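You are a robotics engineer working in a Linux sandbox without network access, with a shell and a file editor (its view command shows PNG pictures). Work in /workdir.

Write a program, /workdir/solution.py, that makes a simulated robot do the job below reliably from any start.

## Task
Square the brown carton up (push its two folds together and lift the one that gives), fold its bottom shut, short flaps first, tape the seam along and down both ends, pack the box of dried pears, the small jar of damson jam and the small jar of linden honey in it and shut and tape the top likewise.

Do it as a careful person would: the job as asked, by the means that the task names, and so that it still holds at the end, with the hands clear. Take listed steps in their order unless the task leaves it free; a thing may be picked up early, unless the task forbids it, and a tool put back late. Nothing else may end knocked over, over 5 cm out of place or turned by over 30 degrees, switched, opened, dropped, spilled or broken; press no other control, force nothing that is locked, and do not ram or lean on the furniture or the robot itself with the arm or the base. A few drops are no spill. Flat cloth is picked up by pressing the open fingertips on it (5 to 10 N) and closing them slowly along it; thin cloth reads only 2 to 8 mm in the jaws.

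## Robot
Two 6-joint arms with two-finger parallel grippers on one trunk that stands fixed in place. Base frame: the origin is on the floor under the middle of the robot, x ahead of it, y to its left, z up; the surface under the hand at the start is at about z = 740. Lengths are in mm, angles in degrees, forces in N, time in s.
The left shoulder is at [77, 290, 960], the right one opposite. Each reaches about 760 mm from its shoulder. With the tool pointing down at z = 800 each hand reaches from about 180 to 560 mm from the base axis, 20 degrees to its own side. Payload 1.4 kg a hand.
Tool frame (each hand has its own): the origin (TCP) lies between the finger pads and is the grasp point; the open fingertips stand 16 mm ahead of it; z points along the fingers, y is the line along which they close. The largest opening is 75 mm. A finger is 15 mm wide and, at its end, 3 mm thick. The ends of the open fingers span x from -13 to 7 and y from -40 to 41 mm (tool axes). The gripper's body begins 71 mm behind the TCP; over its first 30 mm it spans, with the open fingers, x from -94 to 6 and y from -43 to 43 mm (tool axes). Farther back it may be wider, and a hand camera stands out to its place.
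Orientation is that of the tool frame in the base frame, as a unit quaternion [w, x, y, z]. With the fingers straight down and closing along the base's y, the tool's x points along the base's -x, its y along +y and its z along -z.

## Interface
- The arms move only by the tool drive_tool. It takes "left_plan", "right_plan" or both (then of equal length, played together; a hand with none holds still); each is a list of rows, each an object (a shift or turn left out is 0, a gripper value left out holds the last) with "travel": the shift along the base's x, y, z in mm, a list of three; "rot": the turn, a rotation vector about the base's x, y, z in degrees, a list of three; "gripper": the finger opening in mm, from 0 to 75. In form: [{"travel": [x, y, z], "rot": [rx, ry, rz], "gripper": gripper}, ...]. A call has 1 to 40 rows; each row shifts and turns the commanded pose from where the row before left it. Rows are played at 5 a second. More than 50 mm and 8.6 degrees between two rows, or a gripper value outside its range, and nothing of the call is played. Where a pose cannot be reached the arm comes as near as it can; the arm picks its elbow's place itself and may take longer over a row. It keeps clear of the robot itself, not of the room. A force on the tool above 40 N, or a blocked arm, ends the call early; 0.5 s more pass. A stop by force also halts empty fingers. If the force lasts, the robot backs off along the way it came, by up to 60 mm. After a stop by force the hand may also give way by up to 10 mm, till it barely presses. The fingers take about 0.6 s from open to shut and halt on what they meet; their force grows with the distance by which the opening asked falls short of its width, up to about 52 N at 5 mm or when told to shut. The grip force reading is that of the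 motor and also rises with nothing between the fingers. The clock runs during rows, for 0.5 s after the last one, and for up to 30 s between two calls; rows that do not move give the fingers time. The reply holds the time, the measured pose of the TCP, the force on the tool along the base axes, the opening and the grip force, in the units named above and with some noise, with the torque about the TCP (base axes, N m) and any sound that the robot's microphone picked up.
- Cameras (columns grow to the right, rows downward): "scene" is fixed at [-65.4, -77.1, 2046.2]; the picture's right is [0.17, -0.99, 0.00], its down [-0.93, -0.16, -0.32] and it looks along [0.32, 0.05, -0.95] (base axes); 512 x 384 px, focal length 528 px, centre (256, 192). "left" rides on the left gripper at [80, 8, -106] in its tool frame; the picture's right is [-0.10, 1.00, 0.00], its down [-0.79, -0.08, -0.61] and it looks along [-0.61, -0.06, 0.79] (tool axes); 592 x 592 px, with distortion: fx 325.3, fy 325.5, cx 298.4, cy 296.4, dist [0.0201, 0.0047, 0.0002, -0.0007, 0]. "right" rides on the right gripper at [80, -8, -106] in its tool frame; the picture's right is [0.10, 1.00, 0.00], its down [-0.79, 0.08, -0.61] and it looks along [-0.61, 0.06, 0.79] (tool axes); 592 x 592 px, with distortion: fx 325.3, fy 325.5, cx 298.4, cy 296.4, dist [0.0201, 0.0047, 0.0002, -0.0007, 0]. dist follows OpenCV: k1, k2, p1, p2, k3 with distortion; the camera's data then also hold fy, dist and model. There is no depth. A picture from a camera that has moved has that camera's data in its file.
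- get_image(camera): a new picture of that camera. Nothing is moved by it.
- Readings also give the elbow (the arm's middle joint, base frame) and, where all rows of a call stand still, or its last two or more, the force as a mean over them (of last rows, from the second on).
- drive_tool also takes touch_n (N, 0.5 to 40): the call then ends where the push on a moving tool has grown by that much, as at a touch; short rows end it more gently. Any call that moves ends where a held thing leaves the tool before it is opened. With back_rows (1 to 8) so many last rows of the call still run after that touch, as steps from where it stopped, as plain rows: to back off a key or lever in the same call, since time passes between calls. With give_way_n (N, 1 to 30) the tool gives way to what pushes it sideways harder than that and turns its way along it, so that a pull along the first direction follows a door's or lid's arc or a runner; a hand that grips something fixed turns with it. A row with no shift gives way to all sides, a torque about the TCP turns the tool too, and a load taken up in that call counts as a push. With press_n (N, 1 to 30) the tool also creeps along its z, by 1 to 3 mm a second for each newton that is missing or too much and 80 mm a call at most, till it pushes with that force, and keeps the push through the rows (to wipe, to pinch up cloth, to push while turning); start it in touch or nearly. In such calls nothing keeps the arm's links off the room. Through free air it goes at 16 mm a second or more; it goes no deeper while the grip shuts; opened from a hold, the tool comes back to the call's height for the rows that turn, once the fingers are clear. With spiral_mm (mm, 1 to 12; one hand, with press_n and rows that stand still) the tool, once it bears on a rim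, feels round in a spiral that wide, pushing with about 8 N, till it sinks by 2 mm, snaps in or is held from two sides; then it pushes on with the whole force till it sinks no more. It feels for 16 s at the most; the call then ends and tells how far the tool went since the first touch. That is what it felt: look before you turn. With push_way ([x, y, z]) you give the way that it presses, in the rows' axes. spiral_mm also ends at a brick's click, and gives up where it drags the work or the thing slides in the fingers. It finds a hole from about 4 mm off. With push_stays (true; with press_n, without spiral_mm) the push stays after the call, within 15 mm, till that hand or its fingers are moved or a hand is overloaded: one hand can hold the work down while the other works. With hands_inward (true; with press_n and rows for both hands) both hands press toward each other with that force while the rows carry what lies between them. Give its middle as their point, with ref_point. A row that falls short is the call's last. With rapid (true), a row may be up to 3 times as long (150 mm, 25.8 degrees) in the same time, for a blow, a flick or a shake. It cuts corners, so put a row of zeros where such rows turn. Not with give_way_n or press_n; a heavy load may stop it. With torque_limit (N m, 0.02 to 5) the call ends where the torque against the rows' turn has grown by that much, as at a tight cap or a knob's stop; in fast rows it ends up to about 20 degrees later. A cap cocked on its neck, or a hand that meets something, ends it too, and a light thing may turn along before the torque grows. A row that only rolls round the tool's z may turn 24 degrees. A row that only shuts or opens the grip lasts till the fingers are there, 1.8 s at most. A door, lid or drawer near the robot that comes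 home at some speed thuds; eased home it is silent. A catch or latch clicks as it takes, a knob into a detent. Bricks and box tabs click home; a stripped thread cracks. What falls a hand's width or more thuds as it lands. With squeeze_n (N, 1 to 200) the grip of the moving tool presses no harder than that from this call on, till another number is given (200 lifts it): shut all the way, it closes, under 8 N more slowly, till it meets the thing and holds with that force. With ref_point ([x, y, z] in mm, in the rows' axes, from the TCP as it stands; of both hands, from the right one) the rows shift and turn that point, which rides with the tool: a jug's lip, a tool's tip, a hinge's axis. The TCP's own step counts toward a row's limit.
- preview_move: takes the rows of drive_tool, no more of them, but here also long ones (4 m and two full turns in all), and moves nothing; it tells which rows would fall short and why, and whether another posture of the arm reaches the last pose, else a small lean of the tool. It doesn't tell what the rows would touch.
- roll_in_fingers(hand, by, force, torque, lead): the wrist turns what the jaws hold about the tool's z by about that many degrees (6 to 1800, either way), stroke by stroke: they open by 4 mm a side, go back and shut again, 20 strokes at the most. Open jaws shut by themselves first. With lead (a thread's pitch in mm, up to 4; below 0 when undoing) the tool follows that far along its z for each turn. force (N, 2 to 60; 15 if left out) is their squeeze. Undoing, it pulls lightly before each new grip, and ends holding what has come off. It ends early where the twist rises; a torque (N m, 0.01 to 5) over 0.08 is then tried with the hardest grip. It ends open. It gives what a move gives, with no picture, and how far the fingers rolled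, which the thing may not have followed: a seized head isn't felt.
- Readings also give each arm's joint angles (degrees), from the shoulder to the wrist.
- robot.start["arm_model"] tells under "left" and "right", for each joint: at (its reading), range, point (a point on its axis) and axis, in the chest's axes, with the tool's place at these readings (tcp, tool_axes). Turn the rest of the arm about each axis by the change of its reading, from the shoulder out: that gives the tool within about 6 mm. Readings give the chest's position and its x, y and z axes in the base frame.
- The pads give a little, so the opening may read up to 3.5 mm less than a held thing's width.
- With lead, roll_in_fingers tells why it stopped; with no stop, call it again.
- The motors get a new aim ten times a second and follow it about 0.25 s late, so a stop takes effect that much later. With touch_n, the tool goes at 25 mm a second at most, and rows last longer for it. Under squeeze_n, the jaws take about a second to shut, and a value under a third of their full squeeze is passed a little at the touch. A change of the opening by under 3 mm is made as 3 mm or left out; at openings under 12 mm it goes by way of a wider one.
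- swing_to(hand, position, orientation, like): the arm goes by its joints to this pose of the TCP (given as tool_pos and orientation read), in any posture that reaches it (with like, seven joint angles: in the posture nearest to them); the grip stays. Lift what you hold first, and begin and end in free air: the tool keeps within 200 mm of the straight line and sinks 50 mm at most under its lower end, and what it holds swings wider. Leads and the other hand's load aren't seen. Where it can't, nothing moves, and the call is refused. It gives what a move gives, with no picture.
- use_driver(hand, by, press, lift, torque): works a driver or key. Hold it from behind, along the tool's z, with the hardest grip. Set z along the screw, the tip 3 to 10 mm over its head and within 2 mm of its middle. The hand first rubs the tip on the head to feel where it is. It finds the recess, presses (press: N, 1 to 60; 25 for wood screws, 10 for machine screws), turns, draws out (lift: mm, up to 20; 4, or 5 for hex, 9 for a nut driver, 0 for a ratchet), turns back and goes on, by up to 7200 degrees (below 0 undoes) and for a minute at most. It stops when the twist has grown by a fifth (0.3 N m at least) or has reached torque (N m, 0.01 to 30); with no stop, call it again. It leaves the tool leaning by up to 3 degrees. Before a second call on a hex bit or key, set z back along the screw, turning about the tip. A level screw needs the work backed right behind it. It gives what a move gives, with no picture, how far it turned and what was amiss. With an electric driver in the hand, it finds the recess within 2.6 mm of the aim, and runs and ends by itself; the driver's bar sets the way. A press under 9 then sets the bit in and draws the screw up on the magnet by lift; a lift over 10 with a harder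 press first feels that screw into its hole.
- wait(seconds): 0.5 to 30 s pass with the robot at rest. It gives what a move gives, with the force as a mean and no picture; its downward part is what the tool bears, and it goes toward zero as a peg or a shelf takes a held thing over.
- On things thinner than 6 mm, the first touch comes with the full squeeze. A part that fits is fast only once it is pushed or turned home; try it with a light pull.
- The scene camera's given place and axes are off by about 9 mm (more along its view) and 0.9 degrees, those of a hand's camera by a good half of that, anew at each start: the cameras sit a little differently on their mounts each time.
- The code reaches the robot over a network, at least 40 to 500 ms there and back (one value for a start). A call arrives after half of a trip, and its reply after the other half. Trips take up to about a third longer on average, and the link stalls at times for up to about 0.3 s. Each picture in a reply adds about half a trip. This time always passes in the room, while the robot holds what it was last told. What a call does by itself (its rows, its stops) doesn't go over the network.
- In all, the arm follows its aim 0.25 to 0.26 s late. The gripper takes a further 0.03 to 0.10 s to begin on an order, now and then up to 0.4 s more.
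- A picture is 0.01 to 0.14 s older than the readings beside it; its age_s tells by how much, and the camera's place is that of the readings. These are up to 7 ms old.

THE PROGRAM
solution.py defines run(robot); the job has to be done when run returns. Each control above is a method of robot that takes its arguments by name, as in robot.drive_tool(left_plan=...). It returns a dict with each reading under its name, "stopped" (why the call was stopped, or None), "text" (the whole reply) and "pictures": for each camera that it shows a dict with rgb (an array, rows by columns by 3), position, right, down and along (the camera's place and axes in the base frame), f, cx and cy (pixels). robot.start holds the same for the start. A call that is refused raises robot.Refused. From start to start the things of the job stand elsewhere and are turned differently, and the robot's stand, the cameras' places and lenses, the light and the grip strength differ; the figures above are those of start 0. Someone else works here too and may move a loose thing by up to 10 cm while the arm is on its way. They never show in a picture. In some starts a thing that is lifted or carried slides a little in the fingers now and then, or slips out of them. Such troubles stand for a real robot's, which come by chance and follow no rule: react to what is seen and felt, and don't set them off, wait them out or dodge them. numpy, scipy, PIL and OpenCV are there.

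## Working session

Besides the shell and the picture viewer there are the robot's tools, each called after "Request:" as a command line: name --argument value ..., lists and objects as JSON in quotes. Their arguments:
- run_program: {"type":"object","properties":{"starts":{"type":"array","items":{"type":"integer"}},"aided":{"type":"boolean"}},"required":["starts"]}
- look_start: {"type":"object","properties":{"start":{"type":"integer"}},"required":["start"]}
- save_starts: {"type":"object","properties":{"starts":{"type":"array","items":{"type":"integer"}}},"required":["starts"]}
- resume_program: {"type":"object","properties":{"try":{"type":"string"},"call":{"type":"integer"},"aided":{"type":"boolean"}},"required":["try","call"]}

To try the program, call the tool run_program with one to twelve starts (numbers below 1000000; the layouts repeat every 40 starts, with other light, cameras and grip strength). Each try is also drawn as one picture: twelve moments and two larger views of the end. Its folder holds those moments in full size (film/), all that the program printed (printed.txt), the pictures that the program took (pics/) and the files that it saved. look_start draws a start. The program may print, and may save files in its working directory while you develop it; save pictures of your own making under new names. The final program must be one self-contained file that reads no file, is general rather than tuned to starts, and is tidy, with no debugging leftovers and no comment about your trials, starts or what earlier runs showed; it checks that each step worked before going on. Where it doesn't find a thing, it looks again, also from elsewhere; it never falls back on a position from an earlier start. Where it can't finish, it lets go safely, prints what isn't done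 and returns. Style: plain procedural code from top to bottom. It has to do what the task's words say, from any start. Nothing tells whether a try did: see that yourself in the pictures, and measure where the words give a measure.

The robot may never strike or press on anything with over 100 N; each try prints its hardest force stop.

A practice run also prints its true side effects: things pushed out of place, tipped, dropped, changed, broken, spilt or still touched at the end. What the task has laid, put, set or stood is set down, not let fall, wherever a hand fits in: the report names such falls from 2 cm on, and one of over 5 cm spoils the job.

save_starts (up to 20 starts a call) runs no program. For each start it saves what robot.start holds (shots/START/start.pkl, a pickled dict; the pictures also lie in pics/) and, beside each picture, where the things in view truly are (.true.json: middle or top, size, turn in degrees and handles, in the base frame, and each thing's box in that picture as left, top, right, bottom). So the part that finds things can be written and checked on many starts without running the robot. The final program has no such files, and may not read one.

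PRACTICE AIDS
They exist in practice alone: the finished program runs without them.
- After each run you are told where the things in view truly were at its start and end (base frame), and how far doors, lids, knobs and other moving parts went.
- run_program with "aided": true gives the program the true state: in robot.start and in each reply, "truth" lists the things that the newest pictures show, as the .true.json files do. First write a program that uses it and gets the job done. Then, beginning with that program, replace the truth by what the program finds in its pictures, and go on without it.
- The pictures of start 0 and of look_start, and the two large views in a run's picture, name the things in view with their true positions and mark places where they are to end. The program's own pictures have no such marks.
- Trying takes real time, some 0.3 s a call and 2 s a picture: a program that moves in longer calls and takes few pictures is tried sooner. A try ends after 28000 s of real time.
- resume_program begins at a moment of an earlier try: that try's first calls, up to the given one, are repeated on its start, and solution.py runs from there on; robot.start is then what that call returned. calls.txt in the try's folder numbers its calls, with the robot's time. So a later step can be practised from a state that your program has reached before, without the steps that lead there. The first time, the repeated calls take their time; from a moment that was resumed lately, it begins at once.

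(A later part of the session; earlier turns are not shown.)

```bash
cd /workdir && cat dev/d.py
```

```text
# ---------------------------------------------------------------- looking round

SURVEY = [((300, 150, 985), (-15, 85, 0)), ((430, 190, 930), (0, 75, 25)), ((400, 150, 890), (-20, 40, 0)),
          ((450, 230, 960), (-45, 45, -90)), ((330, 200, 920), (-50, 55, -40)), ((440, 400, 970), (-55, 60, -20)),
          ((400, 300, 900), (-30, 35, 55)), ((330, 370, 990), (0, 83, 0))]
HEAVE = 4 * UP                                       # a light push, in N


def around(best, low, high, step=8):
    """Values between two limits, those nearest to the best one first."""
    return sorted(np.r_[np.arange(best, low - 1, -step), np.arange(best + step, high + 1, step)], key=lambda v: abs(v - best))


def outward(hand, point):
    """The level way from a hand's shoulder to a point."""
    return vec(point[0] - 60, point[1] - 300 * SIDE[hand], 0)


def first_fit(hand, options, need=6):
    """The first of some lists of waypoints that the hand reaches with room to spare, else the best of them."""
    best = None
    for option in options:
        spare = margin(hand, *option)
        if spare > need:
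            return option
        if best is None or spare > best[0]:
            best = (spare, option)
    if best is None or best[0] < -3:
        raise Trouble("the %s hand finds no way to its work" % hand)
    return best[1]


def raised(hand, w, height, grip=None):
    """The waypoint with the fingertips at a height at least, and leaned as far as the arm needs for that."""
    tip = w["p"] + w["R"] @ TIP
    across = np.cross(UP, outward(hand, tip))
    return first_fit(hand, ([at(vec(*tip[:2], max(height, tip[2])), turn(across, -lean) @ w["R"], grip)]
                            for lean in around(0, -25, 70, 5)))[0]


def over_to(hand, w, height):
    """Waypoints that go up to a height, across, and down to w."""
    up = raised(hand, ARM[hand]["goal"], height)
    return [up] + swing(hand, raised(hand, w, height, w["grip"]), up) + [w]


def crowded(one, other):
    """Whether two hands at these waypoints are close together."""
    return cdist(*(HAND @ w["R"].T + w["p"] for w in (one, other))).min() < 50


def travel(robot, height=TABLE + 220, exact=True, **goals):
    """Bring one or both hands to their goals by way of a height; where they would meet, the left one makes way."""
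    paths = {hand: over_to(hand, w, height) for hand, w in goals.items()}
    if len(paths) == 2 and any(crowded(*[path[:i][-1] for path in paths.values()]) for i in range(1, 16)):
        for hand, w in (("left", resting("left")), ("right", goals["right"]), ("left", goals["left"])):
            travel(robot, height, exact, **{hand: w})
        return
    for hand in goals:
        ARM[hand]["bias"] = np.zeros(6)
        if ARM[hand]["adrift"]:
            anchor(robot, hand)
    go(robot, **paths, speed=220, spin=42, exact=exact)


def resting(hand):
    return at(vec(300, 340 * SIDE[hand], TABLE + 240), tool(5 * SIDE[hand], 70))


def rest(robot, *hands):
    travel(robot, exact=False, **{hand: resting(hand) for hand in hands})


def viewing(hand, target, distance, slope, aside=0):
    """A waypoint from which the hand's camera looks down at a target; where the hand must roll, its fingers go outward."""
    heading, sight = bearing(outward(hand, target)) + aside, turn(Y, 24)
    return first_fit(hand, ([at(target, tool(heading, dip, -roll * SIDE[hand]) @ sight, 75, spot=vec(80, 0, -106) + far * sight[2])]
                            for dip in around(slope, 10, 85, 6) for roll in range(0, 106, 15)
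                            for far in (distance, distance + 50, distance - 50)))[0]


def look(robot, target, distance, slope, hands=None, aside=0, height=TABLE + 220):
    """Pictures of a target from the given hands, or else from those on its side while the other one rests."""
    goals = {} if hands else {hand: resting(hand) for hand in ARM}
    hands = hands or [hand for hand, s in SIDE.items() if target[1] * s > -170]
    for hand in hands:
        goals[hand] = viewing(hand, target + 40 * (len(hands) - 1) * SIDE[hand] * Y, distance, slope, aside)
    if len(hands) == 2 and crowded(*goals.values()):
        hands, goals["left"] = ["right"], resting("left")
    travel(robot, height, False, **goals)
    pause(robot, 0.7)
    return [take(robot, hand) for hand in hands]


def look_round(robot, swerve=0):
    """Pictures of the whole table from many postures of both arms."""
    views = []
    rest(robot, *ARM)
    for point, (heading, dip, roll) in SURVEY:
        go(robot, **{hand: swing(hand, at(vec(1, s, 1) * point, tool(heading * s + swerve, dip, roll * s), 0))
                     for hand, s in SIDE.items()}, speed=240, spin=42)
        pause(robot, 0.7)
        views += [take(robot, hand) for hand in ARM]
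    return views


def footprint(name, pose):
    """Discs (x, y, radius) that cover a thing on the table."""
    discs = {"gun": [(-130, -18, 28), (-80, -18, 28), (-30, -20, 35), (38, 8, 56), (120, -35, 45)],
             BOX: [(-30, 0, 30), (0, 0, 27), (30, 0, 30)]}.get(name, [(0, 0, 27)])
    return np.array([(*spot_of(pose, (x, y, 0))[:2], radius) for x, y, radius in discs])


def room_round(discs, *but):
    """The least gap between some discs and the loose things that are known to be on the table."""
    others = np.vstack([footprint(name, ROOM[name]) for name in (*GOODS, "gun") if name not in but and ROOM.get(name) is not None]
                       + [(0, 0, 0)])
    return (np.linalg.norm(discs[:, None, :2] - others[:, :2], axis=2) - discs[:, None, 2] - others[:, 2]).min(initial=np.inf)


def hand_room(w, but=None):
    """The least gap between the low parts of a hand at a waypoint and the loose things, of which the gun is the lowest."""
    points = np.vstack(placed(gripper_solids(w["grip"] or 0) + [BOOM, MOTOR, (MOTOR[::2] + MOTOR[1::2]) / 2], w["p"], w["R"]))
    discs, height = points * vec(1, 1, 0) + 4 * UP, points[:, 2] - TABLE
    return min(room_round(discs[height < 66], but), room_round(discs[height < 80], but, "gun"))


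def touch_table(robot, views):
    """Put both hands' fingertips lightly on bare spots of the table; gives the joint angles there."""
    bare = cv2.erode(np.uint8(plan_view(views, "table", TABLE) > 0), np.ones((13, 13), np.uint8)) > 0
    goals, touches = {}, {}
    for hand, s in SIDE.items():
        spots = sorted(table_grid(TABLE)[::4, ::4][bare[::4, ::4]], key=lambda p: length(p - vec(400, 200 * s, TABLE)))
        options = ([at(p, tool(bearing(outward(hand, p)), 90), 0)] for p in spots if p[1] * s > 60 and inside_table(p, 25))
        goals[hand] = first_fit(hand, (option for option in options if hand_room(option[0]) > 20))[0]
    travel(robot, TABLE + 130, **{hand: moved(w, 20 * UP, 0) for hand, w in goals.items()})
    for depth in (0, 5, 10, 15, 20):
        if len(touches) < 2:
            go(robot, **{hand: moved(w, -depth * UP, push=-HEAVE) for hand, w in goals.items() if hand not in touches}, speed=30)
            pause(robot, 0.5)
            touches.update({hand: arm["q"] - arm["zero"] for hand, arm in ARM.items() if where(hand)[2] > TABLE - depth - 1})
    go(robot, **{hand: moved(w, 20 * UP) for hand, w in goals.items()})
    rest(robot, *ARM)
    return list(touches.items())


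def find_all(views, points):
    find_edges(views, points)
    ROOM["gun"], ROOM["flat"] = find_gun(views), find_flat(views)
    if ROOM["gun"] is None or ROOM["flat"] is None:
        return False
    ROOM.update({name: find_good(views, name) for name in GOODS})
    return all(ROOM[name] is not None for name in GOODS)


def recalibrate(robot, views, pairs, touches=()):
    points = calibrate(views, pairs, touches)
    if points is None:
        set_errors(np.zeros(30))
    pause(robot, 0.5)
    for hand, arm in ARM.items():
        arm["goal"] = at(where(hand), arm["R"])
    for view in views:
        view["place"], view["axes"] = camera_pose(view)
    return points is not None and find_all(views, points)


def survey(robot):
    """Learn the arms' errors, and find the table, the carton, the things to be packed and the tape gun."""
    views = []
    for swerve in (0, -15, 15):
        views = views[-16:] + look_round(robot, swerve)
        balance(views)
        pairs = matches(views)
        if recalibrate(robot, views, pairs) and recalibrate(robot, views, pairs, touch_table(robot, views)):
            ROOM["home"] = ROOM["gun"]
            ROOM["work"] = min(max(415, ROOM["near"] + 85), ROOM["back"] - 142)
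            return
    raise Trouble("the carton, the tape gun or a thing to be packed was not found")


# ---------------------------------------------------------------- picking and putting

def seek_gun(robot):
    """Look for the gun where it was laid; if it is not there, or was not laid down, see from several sides how it lies."""
    seen = None if ROOM["gun astray"] else find_gun(look(robot, spot_of(ROOM["gun"]), 380, 55, ("right",)))
    for targets in (((440, -230), (590, -330), (600, -520), (480, -680), (380, -470)),
                    ((350, -650), (620, -660), (700, -430), (600, -150), (400, -330))):
        if seen is None:
            ROOM["gun astray"] = True
            seen = find_fallen_gun([look(robot, vec(x, y, TABLE), 440, 52, ("right",), height=TABLE + 260)[0] for x, y in targets])
    if seen is None:
        raise Trouble("the tape gun was not found again")
    ROOM["gun"], ROOM["gun astray"] = seen, False


def seek(robot, name):
    """Look for a thing that is not where it was, first round that place and then all over the table."""
    if name == "gun":
        seek_gun(robot)
        return
    seen = find_good(look(robot, spot_of(ROOM[name]), 380, 55, ("left",)), name)
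    for target in (vec(400, 200, TABLE), vec(550, 50, TABLE), vec(330, -50, TABLE), vec(550, -400, TABLE)):
        if seen is None:
            seen = find_good(look(robot, target, 420, 43), name)
    if seen is None:
        raise Trouble("the %s was not found again" % name)
    ROOM[name] = seen


def backed(w, distance, grip=None):
    return moved(w, -distance * w["R"] @ UP, grip)


def grasp_at(pose, point, R, pad, opening=75):
    """A grasp that puts the tool's point `pad` on a point of a thing; the waypoint's spot is the thing's foot."""
    return at(spot_of(pose), R, opening, spot=pad + R.T @ (spot_of(pose) - spot_of(pose, point)))


def carried(grasp, pose, goal, lift=0, grip=None):
    """The waypoint that puts a thing, taken at a pose with this grasp, at another pose."""
    return at(spot_of(goal, lift * UP), turn(UP, goal[2] - pose[2]) @ grasp["R"], grip, spot=grasp["spot"])


def choose_grasp(hand, name, grasps, spare=0):
    """The first grasp that the hand can reach clear of other things, or None."""
    for w in grasps:
        if min(margin(hand, w, backed(w, 60), moved(w, 25 * UP)) - 2, hand_room(w, name), hand_room(backed(w, 60, w["grip"]), name)) > 3 + spare:
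            return w
    return None


def pick(robot, name, grasps):
    """Take hold of a thing after a last look at it; gives the grasp, or None if none is within reach."""
    hand, width, weight, squeeze = ("right", 21, 3.8, 200) if name == "gun" else ("left", 44, 1.3, 25 if GOODS[name][1] is LID else 12)
    for _ in range(7):
        planned = choose_grasp(hand, name, grasps(ROOM[name]))
        if planned is None:
            return None
        travel(robot, ROOM["clear"], **{hand: backed(planned, 60, 75)})
        views, close = [take(robot, hand)], near(ROOM[name], 130)
        seen = find_gun(views, close) if name == "gun" else find_good(views, name, close)
        if seen is None:
            seek(robot, name)
            continue
        ROOM[name] = seen
        w = min(grasps(seen), key=lambda w: length(turn_between(w["R"], planned["R"])) + length(w["p"] - planned["p"]), default=None)
        if w is None or length(w["p"] - planned["p"]) > 12 or length(turn_between(w["R"], planned["R"])) > 8:
            continue
        go(robot, **{hand: backed(w, 30, w["grip"])}, speed=80, exact=True)
        go(robot, **{hand: w}, speed=50, exact=True)
        if abs(grip(robot, hand, 0, squeeze) - width) < 5:
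            ARM[hand].update(load=(weight, w["spot"]), taken=w)
            ROOM["held"], ROOM["gun astray"] = (w["spot"], w["R"].T @ turn(UP, seen[2])), name == "gun"
            dbg_pick(name)
            return w
        grip(robot, hand, 75)
        go(robot, **{hand: backed(w, 60)}, speed=80)
    raise Trouble("the %s could not be taken hold of" % name)


def let_go(robot, hand, opening):
    w = moved(ARM[hand]["goal"], max(0, off_goal(hand)[2] - 4) * UP)
    ARM[hand]["load"] = (0, TIP)
    go(robot, **{hand: w})
    grip(robot, hand, opening)
    go(robot, **{hand: backed(w, 50)}, speed=70)


def loose_grasps(name, pose):
    """Ways to take one of the goods with the left hand, the steepest first."""
    ahead = bearing(outward("left", pose))
    if GOODS[name][1] is LID:
        return [grasp_at(pose, 66 * UP, tool(ahead + aside, dip), vec(-1, 0, 5))
                for dip in around(90, 26, 122) for aside in (0, 30, -30, 60, -60)]
    return [grasp_at(pose, 47 * UP, tool(pose[2] + end, dip), vec(0, 0, 0)) for dip in around(90, 50, 122) for end in (0, 180)]


def packing_grasps(name, pose):
    """Grasps from straight above that leave the hand's body room between the open flaps."""
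    if GOODS[name][1] is LID:
        return [grasp_at(pose, 66 * UP, tool(bearing(outward("left", pose)) + aside, 90), vec(-1, 0, 7)) for aside in around(0, -90, 90, 15)]
    return [grasp_at(pose, vec(-30 * end, 0, 44), tool(pose[2] + 90 - 90 * end, 90), TIP, 66) for end in (1, -1)]


def parked(name, pose, ready, spare=0):
    """Whether a thing is out of the way of the work and, if it is to be ready, can be taken for packing."""
    discs = footprint(name, pose)
    return ((discs[:, 1] - discs[:, 2]).min() > 198 + spare and room_round(discs, name) > 8 + spare
            and (not ready or choose_grasp("left", name, packing_grasps(name, pose), spare / 2) is not None))


def hinders_box(name, pose):
    """Whether a jar would stand close to the box while that cannot be taken where it is."""
    box = ROOM[BOX]
    return name != BOX and box is not None and length((pose - box)[:2]) < 175 and choose_grasp("left", BOX, loose_grasps(BOX, box)) is None


def ways_to_park(name, grasp):
    """Waypoints that take a held thing to free places at the left; a narrow table's near end is kept for the box."""
    pose, first = ROOM[name], max(290, ROOM["near"] + 33)
    kept = 140 * (ROOM["left"] < 335 and name != BOX and ROOM[BOX] is not None)
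    spots = sorted(block(np.arange(first + kept, 630, 8), np.arange(min(400, ROOM["left"] - 33), 230, -7), (0,)), key=lambda p: p[0] - p[1] / 5)
    wishes = (np.interp(ROOM["left"] - first, (-30, 100), (18, 45)), True), (18, True), (18, False)
    for (gap, ready), (x, y, _), aside in itertools.product(wishes, spots, around(0, -60, 60, 20)):
        goal = vec(x, y, pose[2] + bearing(outward("left", (x, y))) - bearing(outward("left", pose)) + aside)
        discs, down = footprint(name, goal), carried(grasp, pose, goal)
        if (inside_table(discs, 32).all() and room_round(discs, name) > gap and margin("left", down) > 4
                and min(hand_room(backed(down, far, 65), name) for far in (0, 50)) > 8 and parked(name, goal, ready, 10)
                and not (gap > 18 and hinders_box(name, goal))):
            course = np.linspace(pose, goal, 15)
            low = min(min(room_round(footprint(name, p), name), hand_room(carried(grasp, pose, p, 15, 46), name)) for p in course) > 20
            yield [raised("left", carried(grasp, pose, p, 25 if low else 95), 0) for p in course[::7]] + [moved(down, 12 * UP)]


def pull_nearer(robot, name):
    """Draw the box nearer with a fingertip on its top, mostly along its length so that it does not tip."""
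    seek(robot, name)
    pose = ROOM[name]
    ahead = outward("left", pose)
    along, across = (-np.sign(way @ ahead) * way for way in turn(UP, pose[2]).T[:2])

    def options():
        for end, far, aside in itertools.product((along, -along), (100, 60), (40, 20)):
            pull = far * (end * np.cos(np.radians(aside)) + across * np.sin(np.radians(aside)))
            top = spot_of(pose, 60 * UP) + 12 * end - 17 * across
            if pull @ unit(ahead) < -20 and min(room_round(footprint(name, pose + t * pull), name) for t in (0.3, 0.6, 1)) > 12:
                paths = ([at(top + shift, tool(bearing(ahead), dip, roll), 0) for shift in (15 * UP, 0 * UP, pull)]
                         for dip in range(70, 20, -7) for roll in (-90, 90))
                yield from (path for path in paths if min(hand_room(w, name) for w in path) > 8)

    above, on, end = first_fit("left", options())
    travel(robot, ROOM["clear"], left=above)
    go(robot, left=[moved(on, push=-HEAVE), moved(end, push=-HEAVE), end, moved(end, 40 * UP)], speed=45)
    ROOM[name] = pose + end["p"] - on["p"]
    seek(robot, name)


def park(robot, name, ready=False):
    """Move one of the goods to the left, out of the way."""
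    put_down = False
    for _ in range(8):
        if parked(name, ROOM[name], ready or not put_down) and (put_down or not hinders_box(name, ROOM[name])):
            return
        grasp = pick(robot, name, lambda pose: loose_grasps(name, pose))
        if grasp is None:
            if GOODS[name][1] is LID:
                break
            pull_nearer(robot, name)
            continue
        path = first_fit("left", ways_to_park(name, grasp), 4)
        go(robot, left=path, speed=100, exact=True)
        go(robot, left=moved(path[-1], -14 * UP), speed=30)
        let_go(robot, "left", 68)
        put_down = True
        foot = path[-1]["p"] + path[-1]["R"] @ grasp["spot"]
        ROOM[name] = vec(*foot[:2], ROOM[name][2] + turn_between(grasp["R"], path[-1]["R"])[2])
        seen = find_good([take(robot, "left")], name, near(foot, 60))
        if seen is None:
            seek(robot, name)
        else:
            ROOM[name] = seen
    raise Trouble("the %s could not be moved out of the way" % name)


def make_room(robot):
    for name in sorted(GOODS, key=lambda name: length(outward("left", ROOM[name]))):
        park(robot, name)


# ---------------------------------------------------------------- squaring the carton up

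def look_flat(robot):
    for aside in (0, 25, -25):
        seen = find_flat(look(robot, spot_of(ROOM["flat"]), 380, 43, aside=aside, height=TABLE + 130))
        if seen is not None:
            ROOM["flat"] = seen
            return seen
    raise Trouble("the flat carton was not found again")


def dragging(path, force):
    """The path with a push along it, to overcome friction."""
    return path[:1] + [dict(b, push=b["push"] + force * (b["p"] - a["p"]) / (length(b["p"] - a["p"]) + 0.5)) for a, b in zip(path, path[1:])]


def follow_paths(robot, paths, height):
    travel(robot, height, **{hand: path[0] for hand, path in paths.items()})
    go(robot, **{hand: path[1:] for hand, path in paths.items()}, speed=55, spin=15)


def steer(robot, course, left_tip, hands=tuple(ARM), press=4):
    """Lead the carton through a course of poses with the left fingertip on its top and the right one across from it."""
    def options(s):
        for dip, inward, follow in itertools.product(around(74, 58, 98), (35, 55, 15), (1, 0.5)):
            path = dragging([at(spot_of(p, vec(s, s, 1) * left_tip), tool(follow * (p[2] - course[:, 2].mean()) - s * inward, dip), 0, -press * UP)
                             for p in course], 0.6 * press)
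            yield [moved(path[0], 20 * UP, 0)] + path + [moved(path[-1]), moved(path[-1], 20 * UP)]

    follow_paths(robot, {hand: first_fit(hand, options(SIDE[hand])) for hand in hands}, TABLE + max(130, left_tip[2] + 40))


def lay_out(robot):
    """Slide the flat carton until it lies between the arms; gives its lowest wall's pose."""
    goal = vec(min(max(412, ROOM["near"] + 65), ROOM["back"] - 132), -105, -90)
    for attempt in range(7):
        pose = look_flat(robot)
        error = vec(*(goal - pose)[:2], wrap(goal[2] - pose[2]))
        if length(error[:2]) < 15 + 3 * attempt and abs(error[2]) < 4 + attempt:
            return vec(*spot_of(pose, -70 * X)[:2], pose[2])
        if length(outward("left", pose)) > 660:
            rest(robot, "left")
            steer(robot, np.linspace(pose, (*goal[:2], pose[2]), 7), 9 * UP, ("right",))
            continue
        step = np.clip(error[2], -50, 50)
        course = np.linspace(pose, (*goal[:2], pose[2] + step), 7)
        for p in course[1:]:
            p[0] -= max(0, np.vstack(on_table(FLAT, p))[:, 0].max() - ROOM["back"] + 10)
        steer(robot, course, (115 * turn(UP, -pose[2] - step / 2) @ Y).clip((-115, -95, 9), (115, 95, 9)))
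    raise Trouble("the flat carton could not be slid into place")


def fold_hands(pose, angle, force, holder="left", away=0, up=0, back=0):
    """One fingertip at the tube's fold on the table, the other at the fold across from it, lifted by an angle."""
    a = turn(UP, pose[2]) @ X * SIDE[holder]
    far = turn(UP, pose[2]) @ Y
    low = spot_of(pose) - 103 * a + 2 * UP
    high = spot_of(pose) + 100 * a + 2 * UP + 142 * (a * np.cos(np.radians(angle)) + UP * np.sin(np.radians(angle)))
    slope, lean = np.interp(angle, (60, 110), (1, 0.65)), np.interp(angle, (20, 100), (0, 0.2))
    return {holder: at(low - back * a + up * UP, frame(a - slope * UP, -far), 0, force * a - 3.5 * UP * (up == 0)),
            "right" if holder == "left" else "left":
                at(high + away * a + up * UP, frame(0.18 * a - UP + lean * far, -far), 0, force * unit(low - high))}


def both(robot, *steps, **how):
    return go(robot, **{hand: [step[hand] for step in steps] for hand in ARM}, **how)


def square_up(robot):
    """Push the flat carton's folds together and lift one, on past square, so that it springs back to square."""
    for _ in range(8):
        pose, corner = look_lying(robot) if "carton" in ROOM else (None, 2)
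        if 76 < corner < 100:
            return pose
        if corner < 20:
            pose = ROOM["carton"] = lay_out(robot)
        holder, start = ("left", corner) if corner < 90 else ("right", 180 - corner)
        pose = vec(*spot_of(pose, -10 * SIDE[holder] * X)[:2], pose[2])
        travel(robot, TABLE + (130 if corner < 10 else 200), **fold_hands(pose, start - 2, 0, holder, 28, 12))
        both(robot, fold_hands(pose, start - 2, 0, holder, 22), fold_hands(pose, start - 2, 0, holder, -3), speed=30)
        if corner < 20:
            both(robot, *[fold_hands(pose, angle, force) for angle, force in
                          ((0, 6), (6, 6), (7, 24), (7, 24), (7, 24), (12, 19), (20, 12), (30, 7), (42, 4))], speed=30)
        if length(where("left") - where("right")) > 332:
            both(robot, fold_hands(pose, 3, 4), fold_hands(pose, 0, 0), fold_hands(pose, 0, 0, away=20, up=5, back=20), speed=40)
        else:
            angles = np.linspace(max(start, 50), 134, 8)
            both(robot, *[fold_hands(pose, angle, 2, holder) for angle in angles], speed=45)
            pause(robot, 5)
            both(robot, *[fold_hands(pose, angle, 0, holder) for angle in np.linspace(134, 78, 5)],
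                 fold_hands(pose, 78, 0, holder, 35, 10, 35), speed=45)
    raise Trouble("the carton could not be squared up")


def look_lying(robot):
    """The pose of the lying tube and the angle between its walls."""
    guess = ROOM["carton"]
    for aside in (0, 20, -20):
        seen = find_lying(look(robot, spot_of(guess, 50 * UP), 400, 42, aside=aside), guess, (85, 10))
        if seen:
            ROOM["carton"] = seen[0]
            return seen
    raise Trouble("the carton was not found again")
```

```bash
cd /workdir && cat dev/a.py
```

```text
"""Square up a flat carton, shut and tape its bottom, pack three things in it, shut and tape its top."""
import itertools
import re

import cv2
import numpy as np
from scipy.optimize import least_squares, minimize
from scipy.spatial.distance import cdist
from scipy.spatial.transform import Rotation

X, Y, UP = np.eye(3)
TABLE = 740.0
SIDE = {"left": 1.0, "right": -1.0}
TIP = 16 * UP                                        # the fingertips, in tool axes
JOINT_LOW = np.array([-148.0, -88, 33, -88, 2, -118])
JOINT_HIGH = np.array([173.0, 118, 175, 88, 178, 118])
LAG = np.array([0.36, 0.5, 0.5, 0.87, 0.82, 0.78])   # degrees by which friction holds an unloaded motor back
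PLAY = np.array([0.19, 0.03, 0, 0.03, 0.1, 0.09])    # degrees by which a joint trails its motor
SOFT = np.array([0.72, 0.72, 0.72, 5.7, 5.7, 5.7])   # degrees that a motor gives for each N m
SAG = np.array([0.05, 0.05, 0.05, 0.38, 0.54, 0.3])  # degrees that a joint bends behind its motor for each N m
ARM = {hand: {"zero": np.zeros(6), "shift": np.zeros(3), "mount": np.zeros(6), "bias": np.zeros(6),
              "way": np.zeros(6), "load": (0, np.zeros(3)), "adrift": False} for hand in SIDE}


class Trouble(Exception):
    """A step did not work."""


# ---------------------------------------------------------------- geometry

def vec(*values):
    return np.array(values, float)


def length(v):
    return float(np.linalg.norm(v))


def unit(v):
    return np.asarray(v, float) / length(v)


def wrap(angle, period=360):
    return (angle + period / 2) % period - period / 2


def bearing(v):
    return float(np.degrees(np.arctan2(v[1], v[0])))


def twist(degrees):
    """The rotation matrix of a rotation vector."""
    return cv2.Rodrigues(np.radians(degrees))[0]


def turn(axis, degrees):
    return twist(unit(axis) * degrees)


def turn_between(start, end):
    return Rotation.from_matrix(end @ start.T).as_rotvec(degrees=True)


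def tool(heading, dip, roll=0):
    """Tool axes whose fingers point along a heading and dip below the level; without roll the camera is below."""
    return turn(UP, heading) @ turn(Y, dip) @ turn(X, roll) @ turn(Y, 90)


def frame(z, x):
    """Tool axes with z as given and x as near as possible to the given x."""
    z = unit(z)
    x = unit(x - z * (x @ z))
    return np.column_stack([x, np.cross(z, x), z])


def block(xs, ys, zs):
    return np.array(list(itertools.product(xs, ys, zs)), float)


def drum(radius, low, high):
    return np.array([(radius * np.cos(a), radius * np.sin(a), z) for a in np.arange(20) * np.pi / 10 for z in (low, high)])


# ---------------------------------------------------------------- the arms

FINGER = [np.vstack([block((-7, 7), (0, 3), (16,)), block((-55, 7), (0, 16), (-35,))]),
          np.vstack([block((-55, 7), (0, 16), (-35,)), block((-95, 7), (0, 30), (-60, -50))])]
BODY = block((-94, 6), (-43, 43), (-85, -60))
MOTOR = drum(34, -200, -85) - 44 * X
BOOM = np.vstack([block((0,), (-10, 10), (-130, -115)), block((70, 100), (-22, 22), (-127, -97))])


def placed(solids, p, R):
    return [solid @ R.T + p for solid in solids]


def gripper_solids(opening):
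    return [(part + opening / 2 * Y) * vec(1, side, 1) for part in FINGER for side in (1, -1)] + [BODY]


HAND = np.unique(np.vstack([(solid[:, None] + solid).reshape(-1, 3) / 2 for solid in gripper_solids(50) + [BOOM]] + [MOTOR]), axis=0)


def joints_for(hand, p, R):
    """Joint angles for a tool pose; the elbow's falls below its range where the pose is too far."""
    s = SIDE[hand]
    w = p - R @ vec(44, 0, 166.25) - vec(60, 300 * s, 960)
    local = turn(UP, -bearing(w)) @ R
    yaw = np.degrees(np.arcsin(np.clip(local[1, 2], -1, 1)))
    pitch = np.arctan2(-local[2, 2], local[0, 2])
    r = np.hypot(w[0], w[1]) - 20 - 74 * np.cos(pitch)
    h = w[2] + 74 * np.sin(pitch)
    d = np.hypot(r, h)
    elbow = np.arccos(np.clip((d * d - 264 ** 2 - 252.24 ** 2) / (2 * 264 * 252.24), -1, 1))
    q2 = 90 - np.degrees(np.arctan2(h, r) + np.arctan2(252.24 * np.sin(elbow), 264 + 252.24 * np.cos(elbow)))
    q3 = np.degrees(elbow) + 13.76
    y = turn(UP, -yaw) @ turn(Y, -np.degrees(pitch)) @ local[:, 1]
    return vec(-s * bearing(w), q2, q3 - max(0.0, d - 516.24), np.degrees(pitch) - q2 - q3 + 90, 90 + s * yaw,
               -s * bearing(y[1:]))


def links(hand, q):
    """At these joint angles: a point on each joint's axis and the TCP, the joints' axes, the tool's axes."""
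    s = SIDE[hand]
    base = turn(UP, -s * q[0])
    upper = base @ turn(Y, q[1])
    fore = upper @ turn(Y, q[2] - 90)
    wrist = fore @ turn(Y, q[3])
    R = wrist @ tool(s * (q[4] - 90), 0, -s * q[5])
    points = np.cumsum([vec(60, 300 * s, 960), 20 * base @ X, 264 * upper @ UP, fore @ vec(245, 0, 60), 74 * wrist @ X,
                        60 * R @ UP, R @ vec(44, 0, 106.25)], axis=0)
    return points, np.array([-s * UP, base @ Y, base @ Y, base @ Y, s * wrist @ UP, -s * R @ UP]), R


def pose_for(hand, q):
    points, _, R = links(hand, q)
    return points[-1], R


def give(hand, q, w=None):
    """Under weight, load and push: how far each joint lies off its motor, each motor off its command, and its lag."""
    points, axes, R = links(hand, q)
    weight, middle = ARM[hand]["load"]

    def torque(point, force):
        return np.cross(axes, point - points[:6]) @ force / 1000

    own = sum(torque((points[i] + points[i + 1]) / 2, -n * UP) * (np.arange(6) <= i)
              for i, n in enumerate((0, 13, 9, 6, 4, 5)))
    outer = torque(points[-1] + R @ middle, -weight * UP)
    if w:
        outer = outer + torque(points[-1] + R @ w["spot"], -w["push"])
    slack = vec(0, 0.29, 0, 0, 0, 0) * np.tanh(own + outer)
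    return ARM[hand]["zero"] + SAG * (own + outer) + slack, SOFT * outer + 0.03 * own, LAG + 0.09 * np.abs(own + outer)


def true_pose(hand, q):
    p, R = pose_for(hand, q)
    return p + ARM[hand]["shift"], R


def joints(hand, w):
    return joints_for(hand, w["p"] - ARM[hand]["shift"], w["R"])


def margin(hand, *waypoints):
    """How many degrees the joints stay within their ranges; 2 mm between hand and trunk count as a degree."""
    q = np.array([joints(hand, w) for w in waypoints]) - ARM[hand]["zero"]
    x, y, z = np.vstack([HAND @ w["R"].T + w["p"] for w in waypoints]).T
    chest = np.hypot((x - 155).clip(0), (np.abs(z - 867) - 28).clip(0)).min() - 14
    shoulder = np.sqrt((x - 60) ** 2 + (np.abs(y) - 300) ** 2 + (z - 990).clip(0) ** 2).min() - 70
    return min((q - JOINT_LOW).min(), (JOINT_HIGH - q).min(), chest / 2, shoulder / 2)


def note(reply):
    """Take in the readings of a reply."""
    for hand, arm in ARM.items():
        read = Rotation.from_quat(np.roll(reply[hand + "_orientation"], -1)).as_matrix()
        arm["read"] = (vec(*reply[hand + "_tool_pos"]), read)
        arm["motors"] = np.delete(vec(*reply[hand + "_joint angles"]), 2)
        arm["q"] = arm["motors"] + give(hand, arm["motors"], arm.get("goal"))[0] - PLAY * arm["way"]
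        arm["p"], arm["R"] = true_pose(hand, arm["q"])
        arm["gap"] = reply[hand + "_opening"]
        arm["force"] = vec(*reply[hand + "_wrist_force"])


def where(hand, spot=TIP):
    return ARM[hand]["p"] + ARM[hand]["R"] @ spot


def anchor(robot, hand):
    """Make the pose from which the robot counts its rows the one that is reckoned with here; a stop leaves it unknown."""
    arm = ARM[hand]
    try:
        reply = robot.swing_to(hand=hand, position=arm["aim"][0].tolist(), like=np.insert(arm["motors"], 2, 0).tolist(),
                               orientation=np.roll(Rotation.from_matrix(arm["aim"][1]).as_quat(), 1).tolist())
        note(reply)
        arm["adrift"] = bool(reply["stopped"])
    except robot.Refused:
        arm["adrift"] = True


def off_goal(hand):
    """How far the hand's working point is from where it was last sent."""
    goal = ARM[hand]["goal"]
    return where(hand, goal["spot"]) - goal["p"] - goal["R"] @ goal["spot"]


def start_afresh(robot, hand):
    """Go on from where the hand is, without any push."""
    arm = ARM[hand]
    arm.update(aim=arm["read"], goal=at(where(hand), arm["R"]), way=np.zeros(6))
    anchor(robot, hand)


def at(point, R, grip=None, push=(0, 0, 0), spot=TIP):
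    """A waypoint: the tool's point `spot` is at `point` and exerts the force `push`."""
    spot = np.asarray(spot, float)
    return {"p": point - R @ spot, "R": R, "grip": grip, "push": np.asarray(push, float), "spot": spot}


def moved(w, shift=(0, 0, 0), grip=None, push=(0, 0, 0)):
    return dict(w, p=w["p"] + shift, grip=grip, push=np.asarray(push, float))


def between(a, b, t):
    spot = b["spot"]
    return at((1 - t) * (a["p"] + a["R"] @ spot) + t * (b["p"] + b["R"] @ spot),
              twist(t * turn_between(a["R"], b["R"])) @ a["R"], b["grip"], (1 - t) * a["push"] + t * b["push"], spot)


def swing(hand, w, start=None):
    """Waypoints that lead to w with all joints turning evenly."""
    a, b = joints(hand, start or ARM[hand]["goal"]), joints(hand, w)
    n = int(np.abs(b - a).max() / 15) + 1
    return [at(*true_pose(hand, a + (b - a) * i / n), w["grip"], spot=(0, 0, 0)) for i in range(1, n)] + [w]


def play(robot, aims):
    """Drive through the commands (place, axes, opening) of one or both hands; gives the replies' text."""
    done, count, text = 0, len(next(iter(aims.values()))), ""
    while done < count:
        plans, sources = {hand: [] for hand in aims}, []
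        while done < count:
            shifts = {hand: aims[hand][done][0] - ARM[hand]["aim"][0] for hand in aims}
            turns = {hand: turn_between(ARM[hand]["aim"][1], aims[hand][done][1]) for hand in aims}
            n = 1 + int(max(max(length(shifts[hand]) / 49, length(turns[hand]) / 8.5) for hand in aims))
            if len(sources) + n > 40:
                break
            for hand in aims:
                p, R, opening = aims[hand][done]
                row = {"travel": (shifts[hand] / n).tolist(), "rot": (turns[hand] / n).tolist()}
                plans[hand] += [row if opening is None else dict(row, gripper=float(opening))] * n
                ARM[hand]["aim"] = (p, R)
            sources += [done] * n
            done += 1
        reply = robot.drive_tool(**{hand + "_plan": rows for hand, rows in plans.items()})
        note(reply)
        text += reply["text"]
        stop = reply["stopped"] or "".join(line for line in reply["text"].splitlines() if "out of reach" in line)
        if stop:
            let_go = re.search(r"row (\d+).*left the tool", stop)
            nearly = "meet" not in stop and re.search(r"row (\d+): .*short by \d\.\d mm and \d\.\d deg", stop)
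            for hand in ARM:
                ARM[hand]["adrift"] = True
            for hand in aims:
                start_afresh(robot, hand)
            if not (let_go or nearly) or any(ARM[hand]["load"][0] and ARM[hand]["gap"] < 12 for hand in aims):
                raise Trouble("a move was stopped (%s)" % stop)
            done = sources[min(int((let_go or nearly).group(1)), len(sources)) - 1] + bool(nearly)
    return text


def command(hand, q, w, way):
    """The pose to ask for so that the soft joints, turning this way, come to q."""
    bend, yielding, lag = give(hand, q, w)
    led = q - bend - yielding + (lag + PLAY) * way + ARM[hand]["bias"]
    return pose_for(hand, np.clip(led, JOINT_LOW + vec(1, 1, -12, 1, 1, 1), JOINT_HIGH - 1)) + (w["grip"],)


def rows_for(a, b, speed, spin):
    """How many rows a step takes; one that ends in a first touch is slow."""
    if b["push"].any() and not a["push"].any():
        speed = min(speed, 28)
    seconds = max(length(b["p"] - a["p"]) / speed, length(turn_between(a["R"], b["R"])) / spin)
    return int(5 * seconds + length(b["push"] - a["push"]) / 2.5 + 0.999) or 1


def go(robot, left=None, right=None, speed=150, spin=35, exact=False):
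    """Play the waypoints of one or both hands. With `exact`, in free air, take out the error at the end."""
    paths = {hand: [w] if isinstance(w, dict) else list(w) for hand, w in (("left", left), ("right", right)) if w}
    count = max(len(path) for path in paths.values()) + (2 if exact else 0)
    paths = {hand: [ARM[hand]["goal"]] + path + path[-1:] * (count - len(path)) for hand, path in paths.items()}
    aims, ways = {hand: [] for hand in paths}, {hand: ARM[hand]["way"] for hand in paths}
    last = {hand: joints(hand, path[0]) for hand, path in paths.items()}
    for k in range(count):
        n = max(rows_for(*path[k:k + 2], speed, spin) for path in paths.values())
        for (hand, path), i in itertools.product(paths.items(), range(n)):
            w = between(path[k], path[k + 1], (i + 1) / n)
            q = joints(hand, w)
            if margin(hand, w) < -5:
                raise Trouble("the %s hand cannot reach %s" % (hand, w["p"].round()))
            ways[hand] = np.clip(ways[hand] + (q - last[hand]) / 0.15, -1, 1)
            aims[hand].append(command(hand, q, w, ways[hand]))
            last[hand] = q
    state = {hand: {"goal": dict(path[-1], grip=None), "way": ways[hand]} for hand, path in paths.items()}
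    for hand in paths:
        ARM[hand].update(state[hand])
    text = play(robot, aims)
    for hand in paths:
        ARM[hand].update(state[hand])
    if exact:
        settle(robot, last)
    return text


def settle(robot, goals):
    """Lead on the joints that stopped short of their goals, and lead back those that ran past them."""
    for _ in range(3):
        aims = {}
        for hand, q in goals.items():
            arm = ARM[hand]
            goal, short = arm["goal"], np.clip(q - arm["q"], -1.5, 1.5)
            if length(off_goal(hand)) > 2.5:
                back = (short * arm["way"] <= 0) & (np.abs(short) > 0.2)
                arm["way"] = np.where(back, 0.5 * np.sign(short), arm["way"])
                arm["bias"] = np.clip(arm["bias"] + np.where(back, 0.4, 0.7) * short, -1.5, 1.5)
                aims[hand] = [command(hand, q, goal, arm["way"])] * 3
        if aims:
            play(robot, aims)


def grip(robot, hand, opening, squeeze=200):
    """Move the fingers alone; gives the opening that they come to."""
    note(robot.drive_tool(**{hand + "_plan": [{"gripper": float(opening)}] * 4}, squeeze_n=squeeze))
    return ARM[hand]["gap"]


def pause(robot, seconds):
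    note(robot.wait(seconds=seconds))
```

```bash
cd /workdir && cat tmp/t79.py tmp/t49.py; sed -n 1,60p tmp/L.py; cat dev/g.py dev/h.py
```

```text
from W import *
room('089_start3')
for v in shots('089_start3')[15:19]:
    t=v['truth'][BOX];print(v['n'],v['by'][-3:],t['centre'],t['yaw'],find_good([v],BOX))
ROOM[BOX]=vec(*t['centre'][:2],t['yaw'])
for w in loose_grasps(BOX,ROOM[BOX]): print(round(bearing(w['R'][:,0])),round(90-np.degrees(np.arccos(-w['R'][2,2]))),vec(margin('left',w),margin('left',backed(w,60)),hand_room(w,BOX)).round(),end='; ')
from W import *
import L
L.dbg_pick=lambda n:0;L.grip=lambda r,h,o,s=200:o or(21 if s==200 else 44)
L.find=lambda v,n,a=None:ROOM[n]
def g(robot,left=None,right=None,**k):
    for h,w in(('left',left),('right',right)):
        if not w: continue
        for x in([w] if isinstance(w,dict) else w):
            m=min(margin(h,between(ARM[h]['goal'],x,t)) for t in(.5,1))
            if m<-2: OUT.append('m%d@%s'%(m,traceback.extract_stack()[-2].name))
            if h=='left' and ARM[h]['load'][0]: CUR['turn']=bearing((x['R']@ARM[h]['taken']['R'].T)[:,0])
            ARM[h].update(goal=dict(x,grip=None),p=x['p'],R=x['R'])
L.go=g;CUR={}
_lg=L.let_go
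def lg(r,h,o):
    if h=='left': ROOM[CUR['n']]=ROOM[CUR['n']]+(0,0,CUR['turn']);OUT.append(CUR['n'][-3:])
    _lg(r,h,o)
L.let_go=lg;_p=L.park;_pn=L.pull_nearer
def pk(r,n,*a): CUR['n']=n;_p(r,n,*a)
def pn(r,n): OUT.append('pull');a=ROOM[n];_pn(r,n);ROOM[n]=a+(ROOM[n]-a)*rg.uniform(.7,1)+rg.normal(0,(5,5,8))
L.park=pk;L.pull_nearer=pn
for s in map(int,sys.argv[1:]) if sys.argv[1:] else range(40):
    rg=np.random.default_rng(s);S=s;s%=40
    T=layout(s);reset(420,700);OUT=[];t0=time.time()
    for h in ARM: ARM[h]['load']=(0,TIP)
    for n in(*GOODS,'gun'):
        t=next((t for k,t in T.items() if k.endswith(n)),None);ROOM[n]=vec(*t['centre'][:2],t['yaw']) if t else None
    if s==16: ROOM.update(zip(GOODS,(vec(673,39,-23),vec(499,-45,0),vec(589,-78,0))))
    if ROOM['gun'] is None: ROOM['gun']=vec(655,-635,5)
    if any(ROOM[n] is None for n in GOODS): print(s,'unseen');continue
    m=np.mean([ROOM[n] for n in GOODS],0);ROOM['near']=np.clip(m[0]-220,140,350);ROOM['left']=min(pickle.load(open('edges.pkl','rb'))[s][1]-4,max(312,m[1]+350));ROOM['home']=ROOM['gun']
    try:
        make_room(Ideal());OUT.append('/')
        for n in GOODS: pk(Ideal(),n,True);ROOM[n]=None
    except Trouble as e: OUT.append('!!'+str(e)+CUR['n'][-5:])
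    try: move_gun(Ideal(),gun_stand());move_gun(Ideal(),ROOM['home'])
    except Trouble as e: OUT.append('!!'+str(e)+str(ROOM['home']))
    if len(OUT)>4 or any(len(o)>3 for o in OUT): print(S,int(ROOM['near']),int(ROOM['left']),*OUT,'%ds'%(time.time()-t0),flush=True)
# load dev modules for offline work:  from L import *
import os,glob,pickle,json,sys,time
for _f in 'abcdefgh':
    if os.path.exists(f'/workdir/dev/{_f}.py'): exec(compile(open(f'/workdir/dev/{_f}.py').read(),f'/workdir/dev/{_f}.py','exec'))
np.set_printoptions(precision=1,suppress=True,linewidth=170)
def shots(run):
    S=pickle.load(open(glob.glob(f'/workdir/runs/{run}')[0]+'/shots.pkl','rb'))
    for d in S:
        d['rgb']=cv2.imdecode(d.pop('png'),1);h,w=d['rgb'].shape[:2];d['open']=np.unpackbits(d['openp'])[:h*w].reshape(h,w)>0;d['maps']={}
    return S
def draw(view,solids,col=(0,255,0),im=None):
    im=view['rgb'][:,:,::-1].copy() if im is None else im
    for s in solids:
        p,d=pixels(view,s)
        if d.min()>10: cv2.polylines(im,[cv2.convexHull(np.int32(p*16))],True,col,1,cv2.LINE_AA,4)
    return im
def grid(ims,cols,scale=1,out='/workdir/tmp/m.png'):
    ims=[cv2.resize(i if i.ndim==3 else cv2.cvtColor(i,8),None,fx=scale,fy=scale,interpolation=cv2.INTER_AREA if scale<1 else cv2.INTER_CUBIC) for i in ims]
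    h=max(i.shape[0] for i in ims);w=max(i.shape[1] for i in ims)
    ims=[np.pad(i,((0,h-i.shape[0]),(0,w-i.shape[1]),(0,0))) for i in ims];ims+=[ims[0]*0]*(-len(ims)%cols)
    cv2.imwrite(out,np.vstack([np.hstack(ims[i:i+cols]) for i in range(0,len(ims),cols)]))
def text(im,t): im=np.ascontiguousarray(im);cv2.putText(im,str(t),(4,22),0,0.7,(0,255,255),2);return im
def surveyed(run):
    S=shots(run);ARM.update(S[min(13,len(S)-1)]['arm']);V=S[:12]
    for v in V: v['place'],v['axes']=camera_pose(v)
    return V,S[11]['truth']
def layout(s):
    T={}
    for c in('scene','left','right'):
        for t in json.load(open(f'/workdir/shots/{s}/pics/000_{c}.true.json'))['things']: T[t['name'].replace('brown carton ','')]=t
    return T
def surveyed(run,k=16):
    S=shots(run);ARM.update(S[min(k,len(S)-1)]['arm']);V=S[:16]
    L=pickle.load(open(glob.glob(f'/workdir/runs/{run}')[0]+'/log.pkl','rb'));ARM.update(L[-1][3])
    for v in V: v['place'],v['axes']=camera_pose(v)
    balance(V);return V,S
def room(run):
    f=sorted(glob.glob(f'/workdir/runs/{run}/mark_*'),key=os.path.getmtime)[-1];g,kw,n=pickle.load(open(f,'rb'));ROOM.update(g['ROOM']);ARM.update(g['ARM']);return kw
def true_standing(T):
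    a,b=vec(*T['brown carton']['centre']),vec(*T['back wall']['centre']);c=(a+b)/2;up=c[2]<830;k='top' if up else 'bottom'
    yaw=wrap(T['brown carton']['yaw']+70,180)-70;W=turn(UP,yaw)
    fl=[0]*4
    for n in('front','right','back','left'):
        t=T.get(f'{n} {k} flap')
        if t:
            s,m,_=W.T@(vec(*t['centre'])-c);i=(2 if m>0 else 0) if n in('front','back') else (1 if s>0 else 3);fl[i]=t['now']
    return vec(c[0],c[1],yaw),(bearing(b-a)-yaw)%180,vec(*fl),up


# ---------------------------------------------------------------- turning the carton over and packing it

def tumble(robot, pose, turns):
    """Lift the carton by a fingertip on each end, a little off its middle, ease it through a quarter turn and set it down."""
    ahead, start, high, end = (24, 108, 158, 96) if turns == 2 else (-2 * turns, 75, 129, 84)
    goal = vec(ROOM["work"] + (-40 if turns == 2 else 5), -88, pose[2])
    # The fingertips' gap to the carton, their height, their roll together and against each other, and their push.
    steps = ((20, start, -27, 0, 0), (6, start, -27, 0, 0), (0, start, -27, 0, 2), (0, start, -27, 0, 7), (0, high, -27, 0, 7),
             (0, high, 27, 0, 7), (0, high, 12, 20, 7), (0, high, 12, -20, 7), (0, high, 12, 20, 7), (0, high - 8, 20, 0, 7),
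             (0, end + 8, 27, 0, 7), (0, end - 2, 27, 0, 5), (0, end - 2, 27, 0, 0), (22, end + 8, 8, 0, 0), (24, 205, 0, 0, 0))

    def options(hand):
        def axes(dip, aside, middle, roll, rub=0):
            return tool(bearing(inward) + s * aside, dip, s * (np.sign(turns) * roll - middle) + rub)

        def slant(posture):
            """The fingertips' rubber meets the card only while this stays below 1."""
            return max(np.abs(((inward @ axes(*posture, roll))[:2] - (0.2, 0)) / (0.37, 0.27)).max() for roll in (-27, 0, 27))

        s = SIDE[hand]
        inward = s * turn(UP, pose[2]) @ X
        for posture in sorted(itertools.product((12, 15, 18, 22, 26), range(0, 26, 5), (55, 65, 75, 85)), key=slant):
            path = [at(spot_of(place, (0, ahead, height)) - (104 + away) * inward, axes(*posture, roll, rub), 0, force * inward)
                    for place, (away, height, roll, rub, force) in zip([pose] * 5 + [goal] * 10, steps)]
            if min(map(hand_room, path)) > 5 and min((HAND @ w["R"].T + w["p"])[:, 2].min() for w in path) > TABLE + 10:
                yield path

    follow_paths(robot, {hand: first_fit(hand, options(hand), 4) for hand in ARM}, TABLE + HINGE[False] + 40)


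def turn_over(robot):
    """Turn the bottom-up carton upright in two quarter turns."""
    if "tumbling" not in ROOM:
        ROOM["tumbling"] = turn_carton(robot, False, vec(ROOM["work"] - 14, -78, -95))
    for aside in (-20, -20, -20, 0, 20, 0, -20):
        seen = find_tumbled(look(robot, spot_of(ROOM["carton"], 90 * UP), 440, 50, None, aside, TABLE + 230), ROOM["carton"])
        if seen:
            ROOM["carton"], turns = seen
            dbg('turns',turns)
            if not turns:
                return
            tumble(robot, *seen)
    raise Trouble("the carton did not come upright")


def put_in(robot, pose, name, end):
    """Stand one of the goods on the carton's floor: a jar at either end (-1, 1), or the box across the middle (0)."""
    def inside(height, along=62):
        return at(spot_of(pose, (along * end, 0 if end else -8, 2 * BOARD + height)), tool(pose[2] + 90 + 90 * end, 90), spot=grasp["spot"])

    rest(robot, "right")
    park(robot, name, True)
    grasp = pick(robot, name, lambda place: packing_grasps(name, place))
    if grasp is None:
        raise Trouble("the %s is out of reach" % name)
    high = TABLE + HINGE[True] + 155
    go(robot, left=raised("left", grasp, TABLE + 130), speed=100)
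    go(robot, left=over_to("left", raised("left", inside(0, 38), high - 5), high), speed=120, exact=True)
    for w in (raised("left", inside(125, 42), 0), inside(72), inside(40), inside(15)):
        go(robot, left=[w, w], speed=45)
        if off_goal("left")[2] > 14:
            raise Trouble("the %s met something on its way into the carton" % name)
        go(robot, left=w, exact=True)
    go(robot, left=inside(-3), speed=25)
    dbg('down')
    let_go(robot, "left", 56)
    go(robot, left=raised("left", inside(135), 0), speed=80)


def lies_inside(robot, pose, name):
    """Whether a look from above shows one of the goods in the carton."""
    def within(grid):
        return (np.abs((grid - spot_of(pose)) @ turn(UP, pose[2]))[..., :2] < (95, 65)).all(-1)

    seen = find_good(look(robot, spot_of(pose, 60 * UP), 340, 82, ("left",)), name, within)
    dbg_inside(name,seen)
    return seen is not None and within(spot_of(seen))


def pack(robot, name, end):
    ROOM["clear"] = TABLE + HINGE[True] + 100
    pose = shift_carton(robot, True, OPEN, vec(ROOM["work"], 20, -126), 8 * abs(end))
    if ("carried", name) not in ROOM or not lies_inside(robot, pose, name):
        ROOM["carried", name] = True
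        put_in(robot, pose, name, end)
        if not lies_inside(robot, pose, name):
            raise Trouble("the %s is not seen in the carton" % name)
    ROOM[name] = None


# ---------------------------------------------------------------- the job

def free_hands(robot):
    """Let go of the carton, put back what a hand carries, and draw both hands back."""
    for k, hand in enumerate(sorted(ARM, key=lambda hand: ARM[hand]["load"][0]) * 2):
        arm, aside = ARM[hand], 30 * (k > 1) * SIDE[hand] * Y
        if k > 1 and length(where(hand, 0 * UP) - resting(hand)["p"]) < 30:
            continue
        try:
            pause(robot, 0.5)
            start_afresh(robot, hand)
            if arm["load"][0] and arm["gap"] > 12:
                go(robot, **{hand: first_fit(hand, ([moved(backed(arm["goal"], far), 15 * UP)] for far in (130, 80, 30, 0)))}, speed=60)
                travel(robot, TABLE + (250 if hand == "left" else 150), False, **{hand: raised(hand, moved(arm["taken"], 110 * UP), 0)})
                go(robot, **{hand: moved(arm["taken"])}, speed=28)
                let_go(robot, hand, 60)
            elif not arm["load"][0] and where(hand)[2] < TABLE + 260:
                grip(robot, hand, min(arm["gap"] + 20, 75))
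                go(robot, **{hand: first_fit(hand, ([moved(backed(arm["goal"], far), aside)] for far in (45, 25, 0)))}, speed=60)
            arm["load"] = (0, TIP)
            travel(robot, TABLE + 270, False, **{hand: resting(hand)})
        except (Trouble, robot.Refused) as trouble:
            print("The %s hand could not be drawn back: %s." % (hand, trouble))


def tidy_up(robot):
    move_gun(robot, ROOM["home"])
    rest(robot, *ARM)


STEPS = [("finding the things", survey),
         ("making room", make_room),
         ("squaring the carton up", stand_up),
         ("folding the bottom", fold, False),
         ("taping one half of the bottom", tape, False, False),
         ("taping the other half of the bottom", tape, False, True),
         ("turning the carton over", turn_over),
         *[("packing the " + name, pack, name, end) for name, end in zip(GOODS, (0, -1, 1))],
         ("folding the top", fold, True),
         ("taping one half of the top", tape, True, False),
         ("taping the other half of the top", tape, True, True),
         ("putting the tape gun back", tidy_up)]


def carry_out(robot, title, step, *details):
    """Do a step, and begin it anew after a mishap; gives whether it worked."""
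    for _ in range(4):
        try:
            step(robot, *details)
            return True
        except (Trouble, robot.Refused) as trouble:
            print("Trouble in %s: %s." % (title, trouble))
            dbg_trouble()
            free_hands(robot)
            if any(arm["load"][0] for arm in ARM.values()):
                break
    return False


def run(robot):
    note(robot.start)
    for hand in ARM:
        start_afresh(robot, hand)
    for done, step in enumerate(STEPS):
        if not carry_out(robot, *step):
            print("Not done: %s." % ", ".join(title for title, *_ in STEPS[done:]))
            return
    print("The carton is packed, shut and taped.")
```

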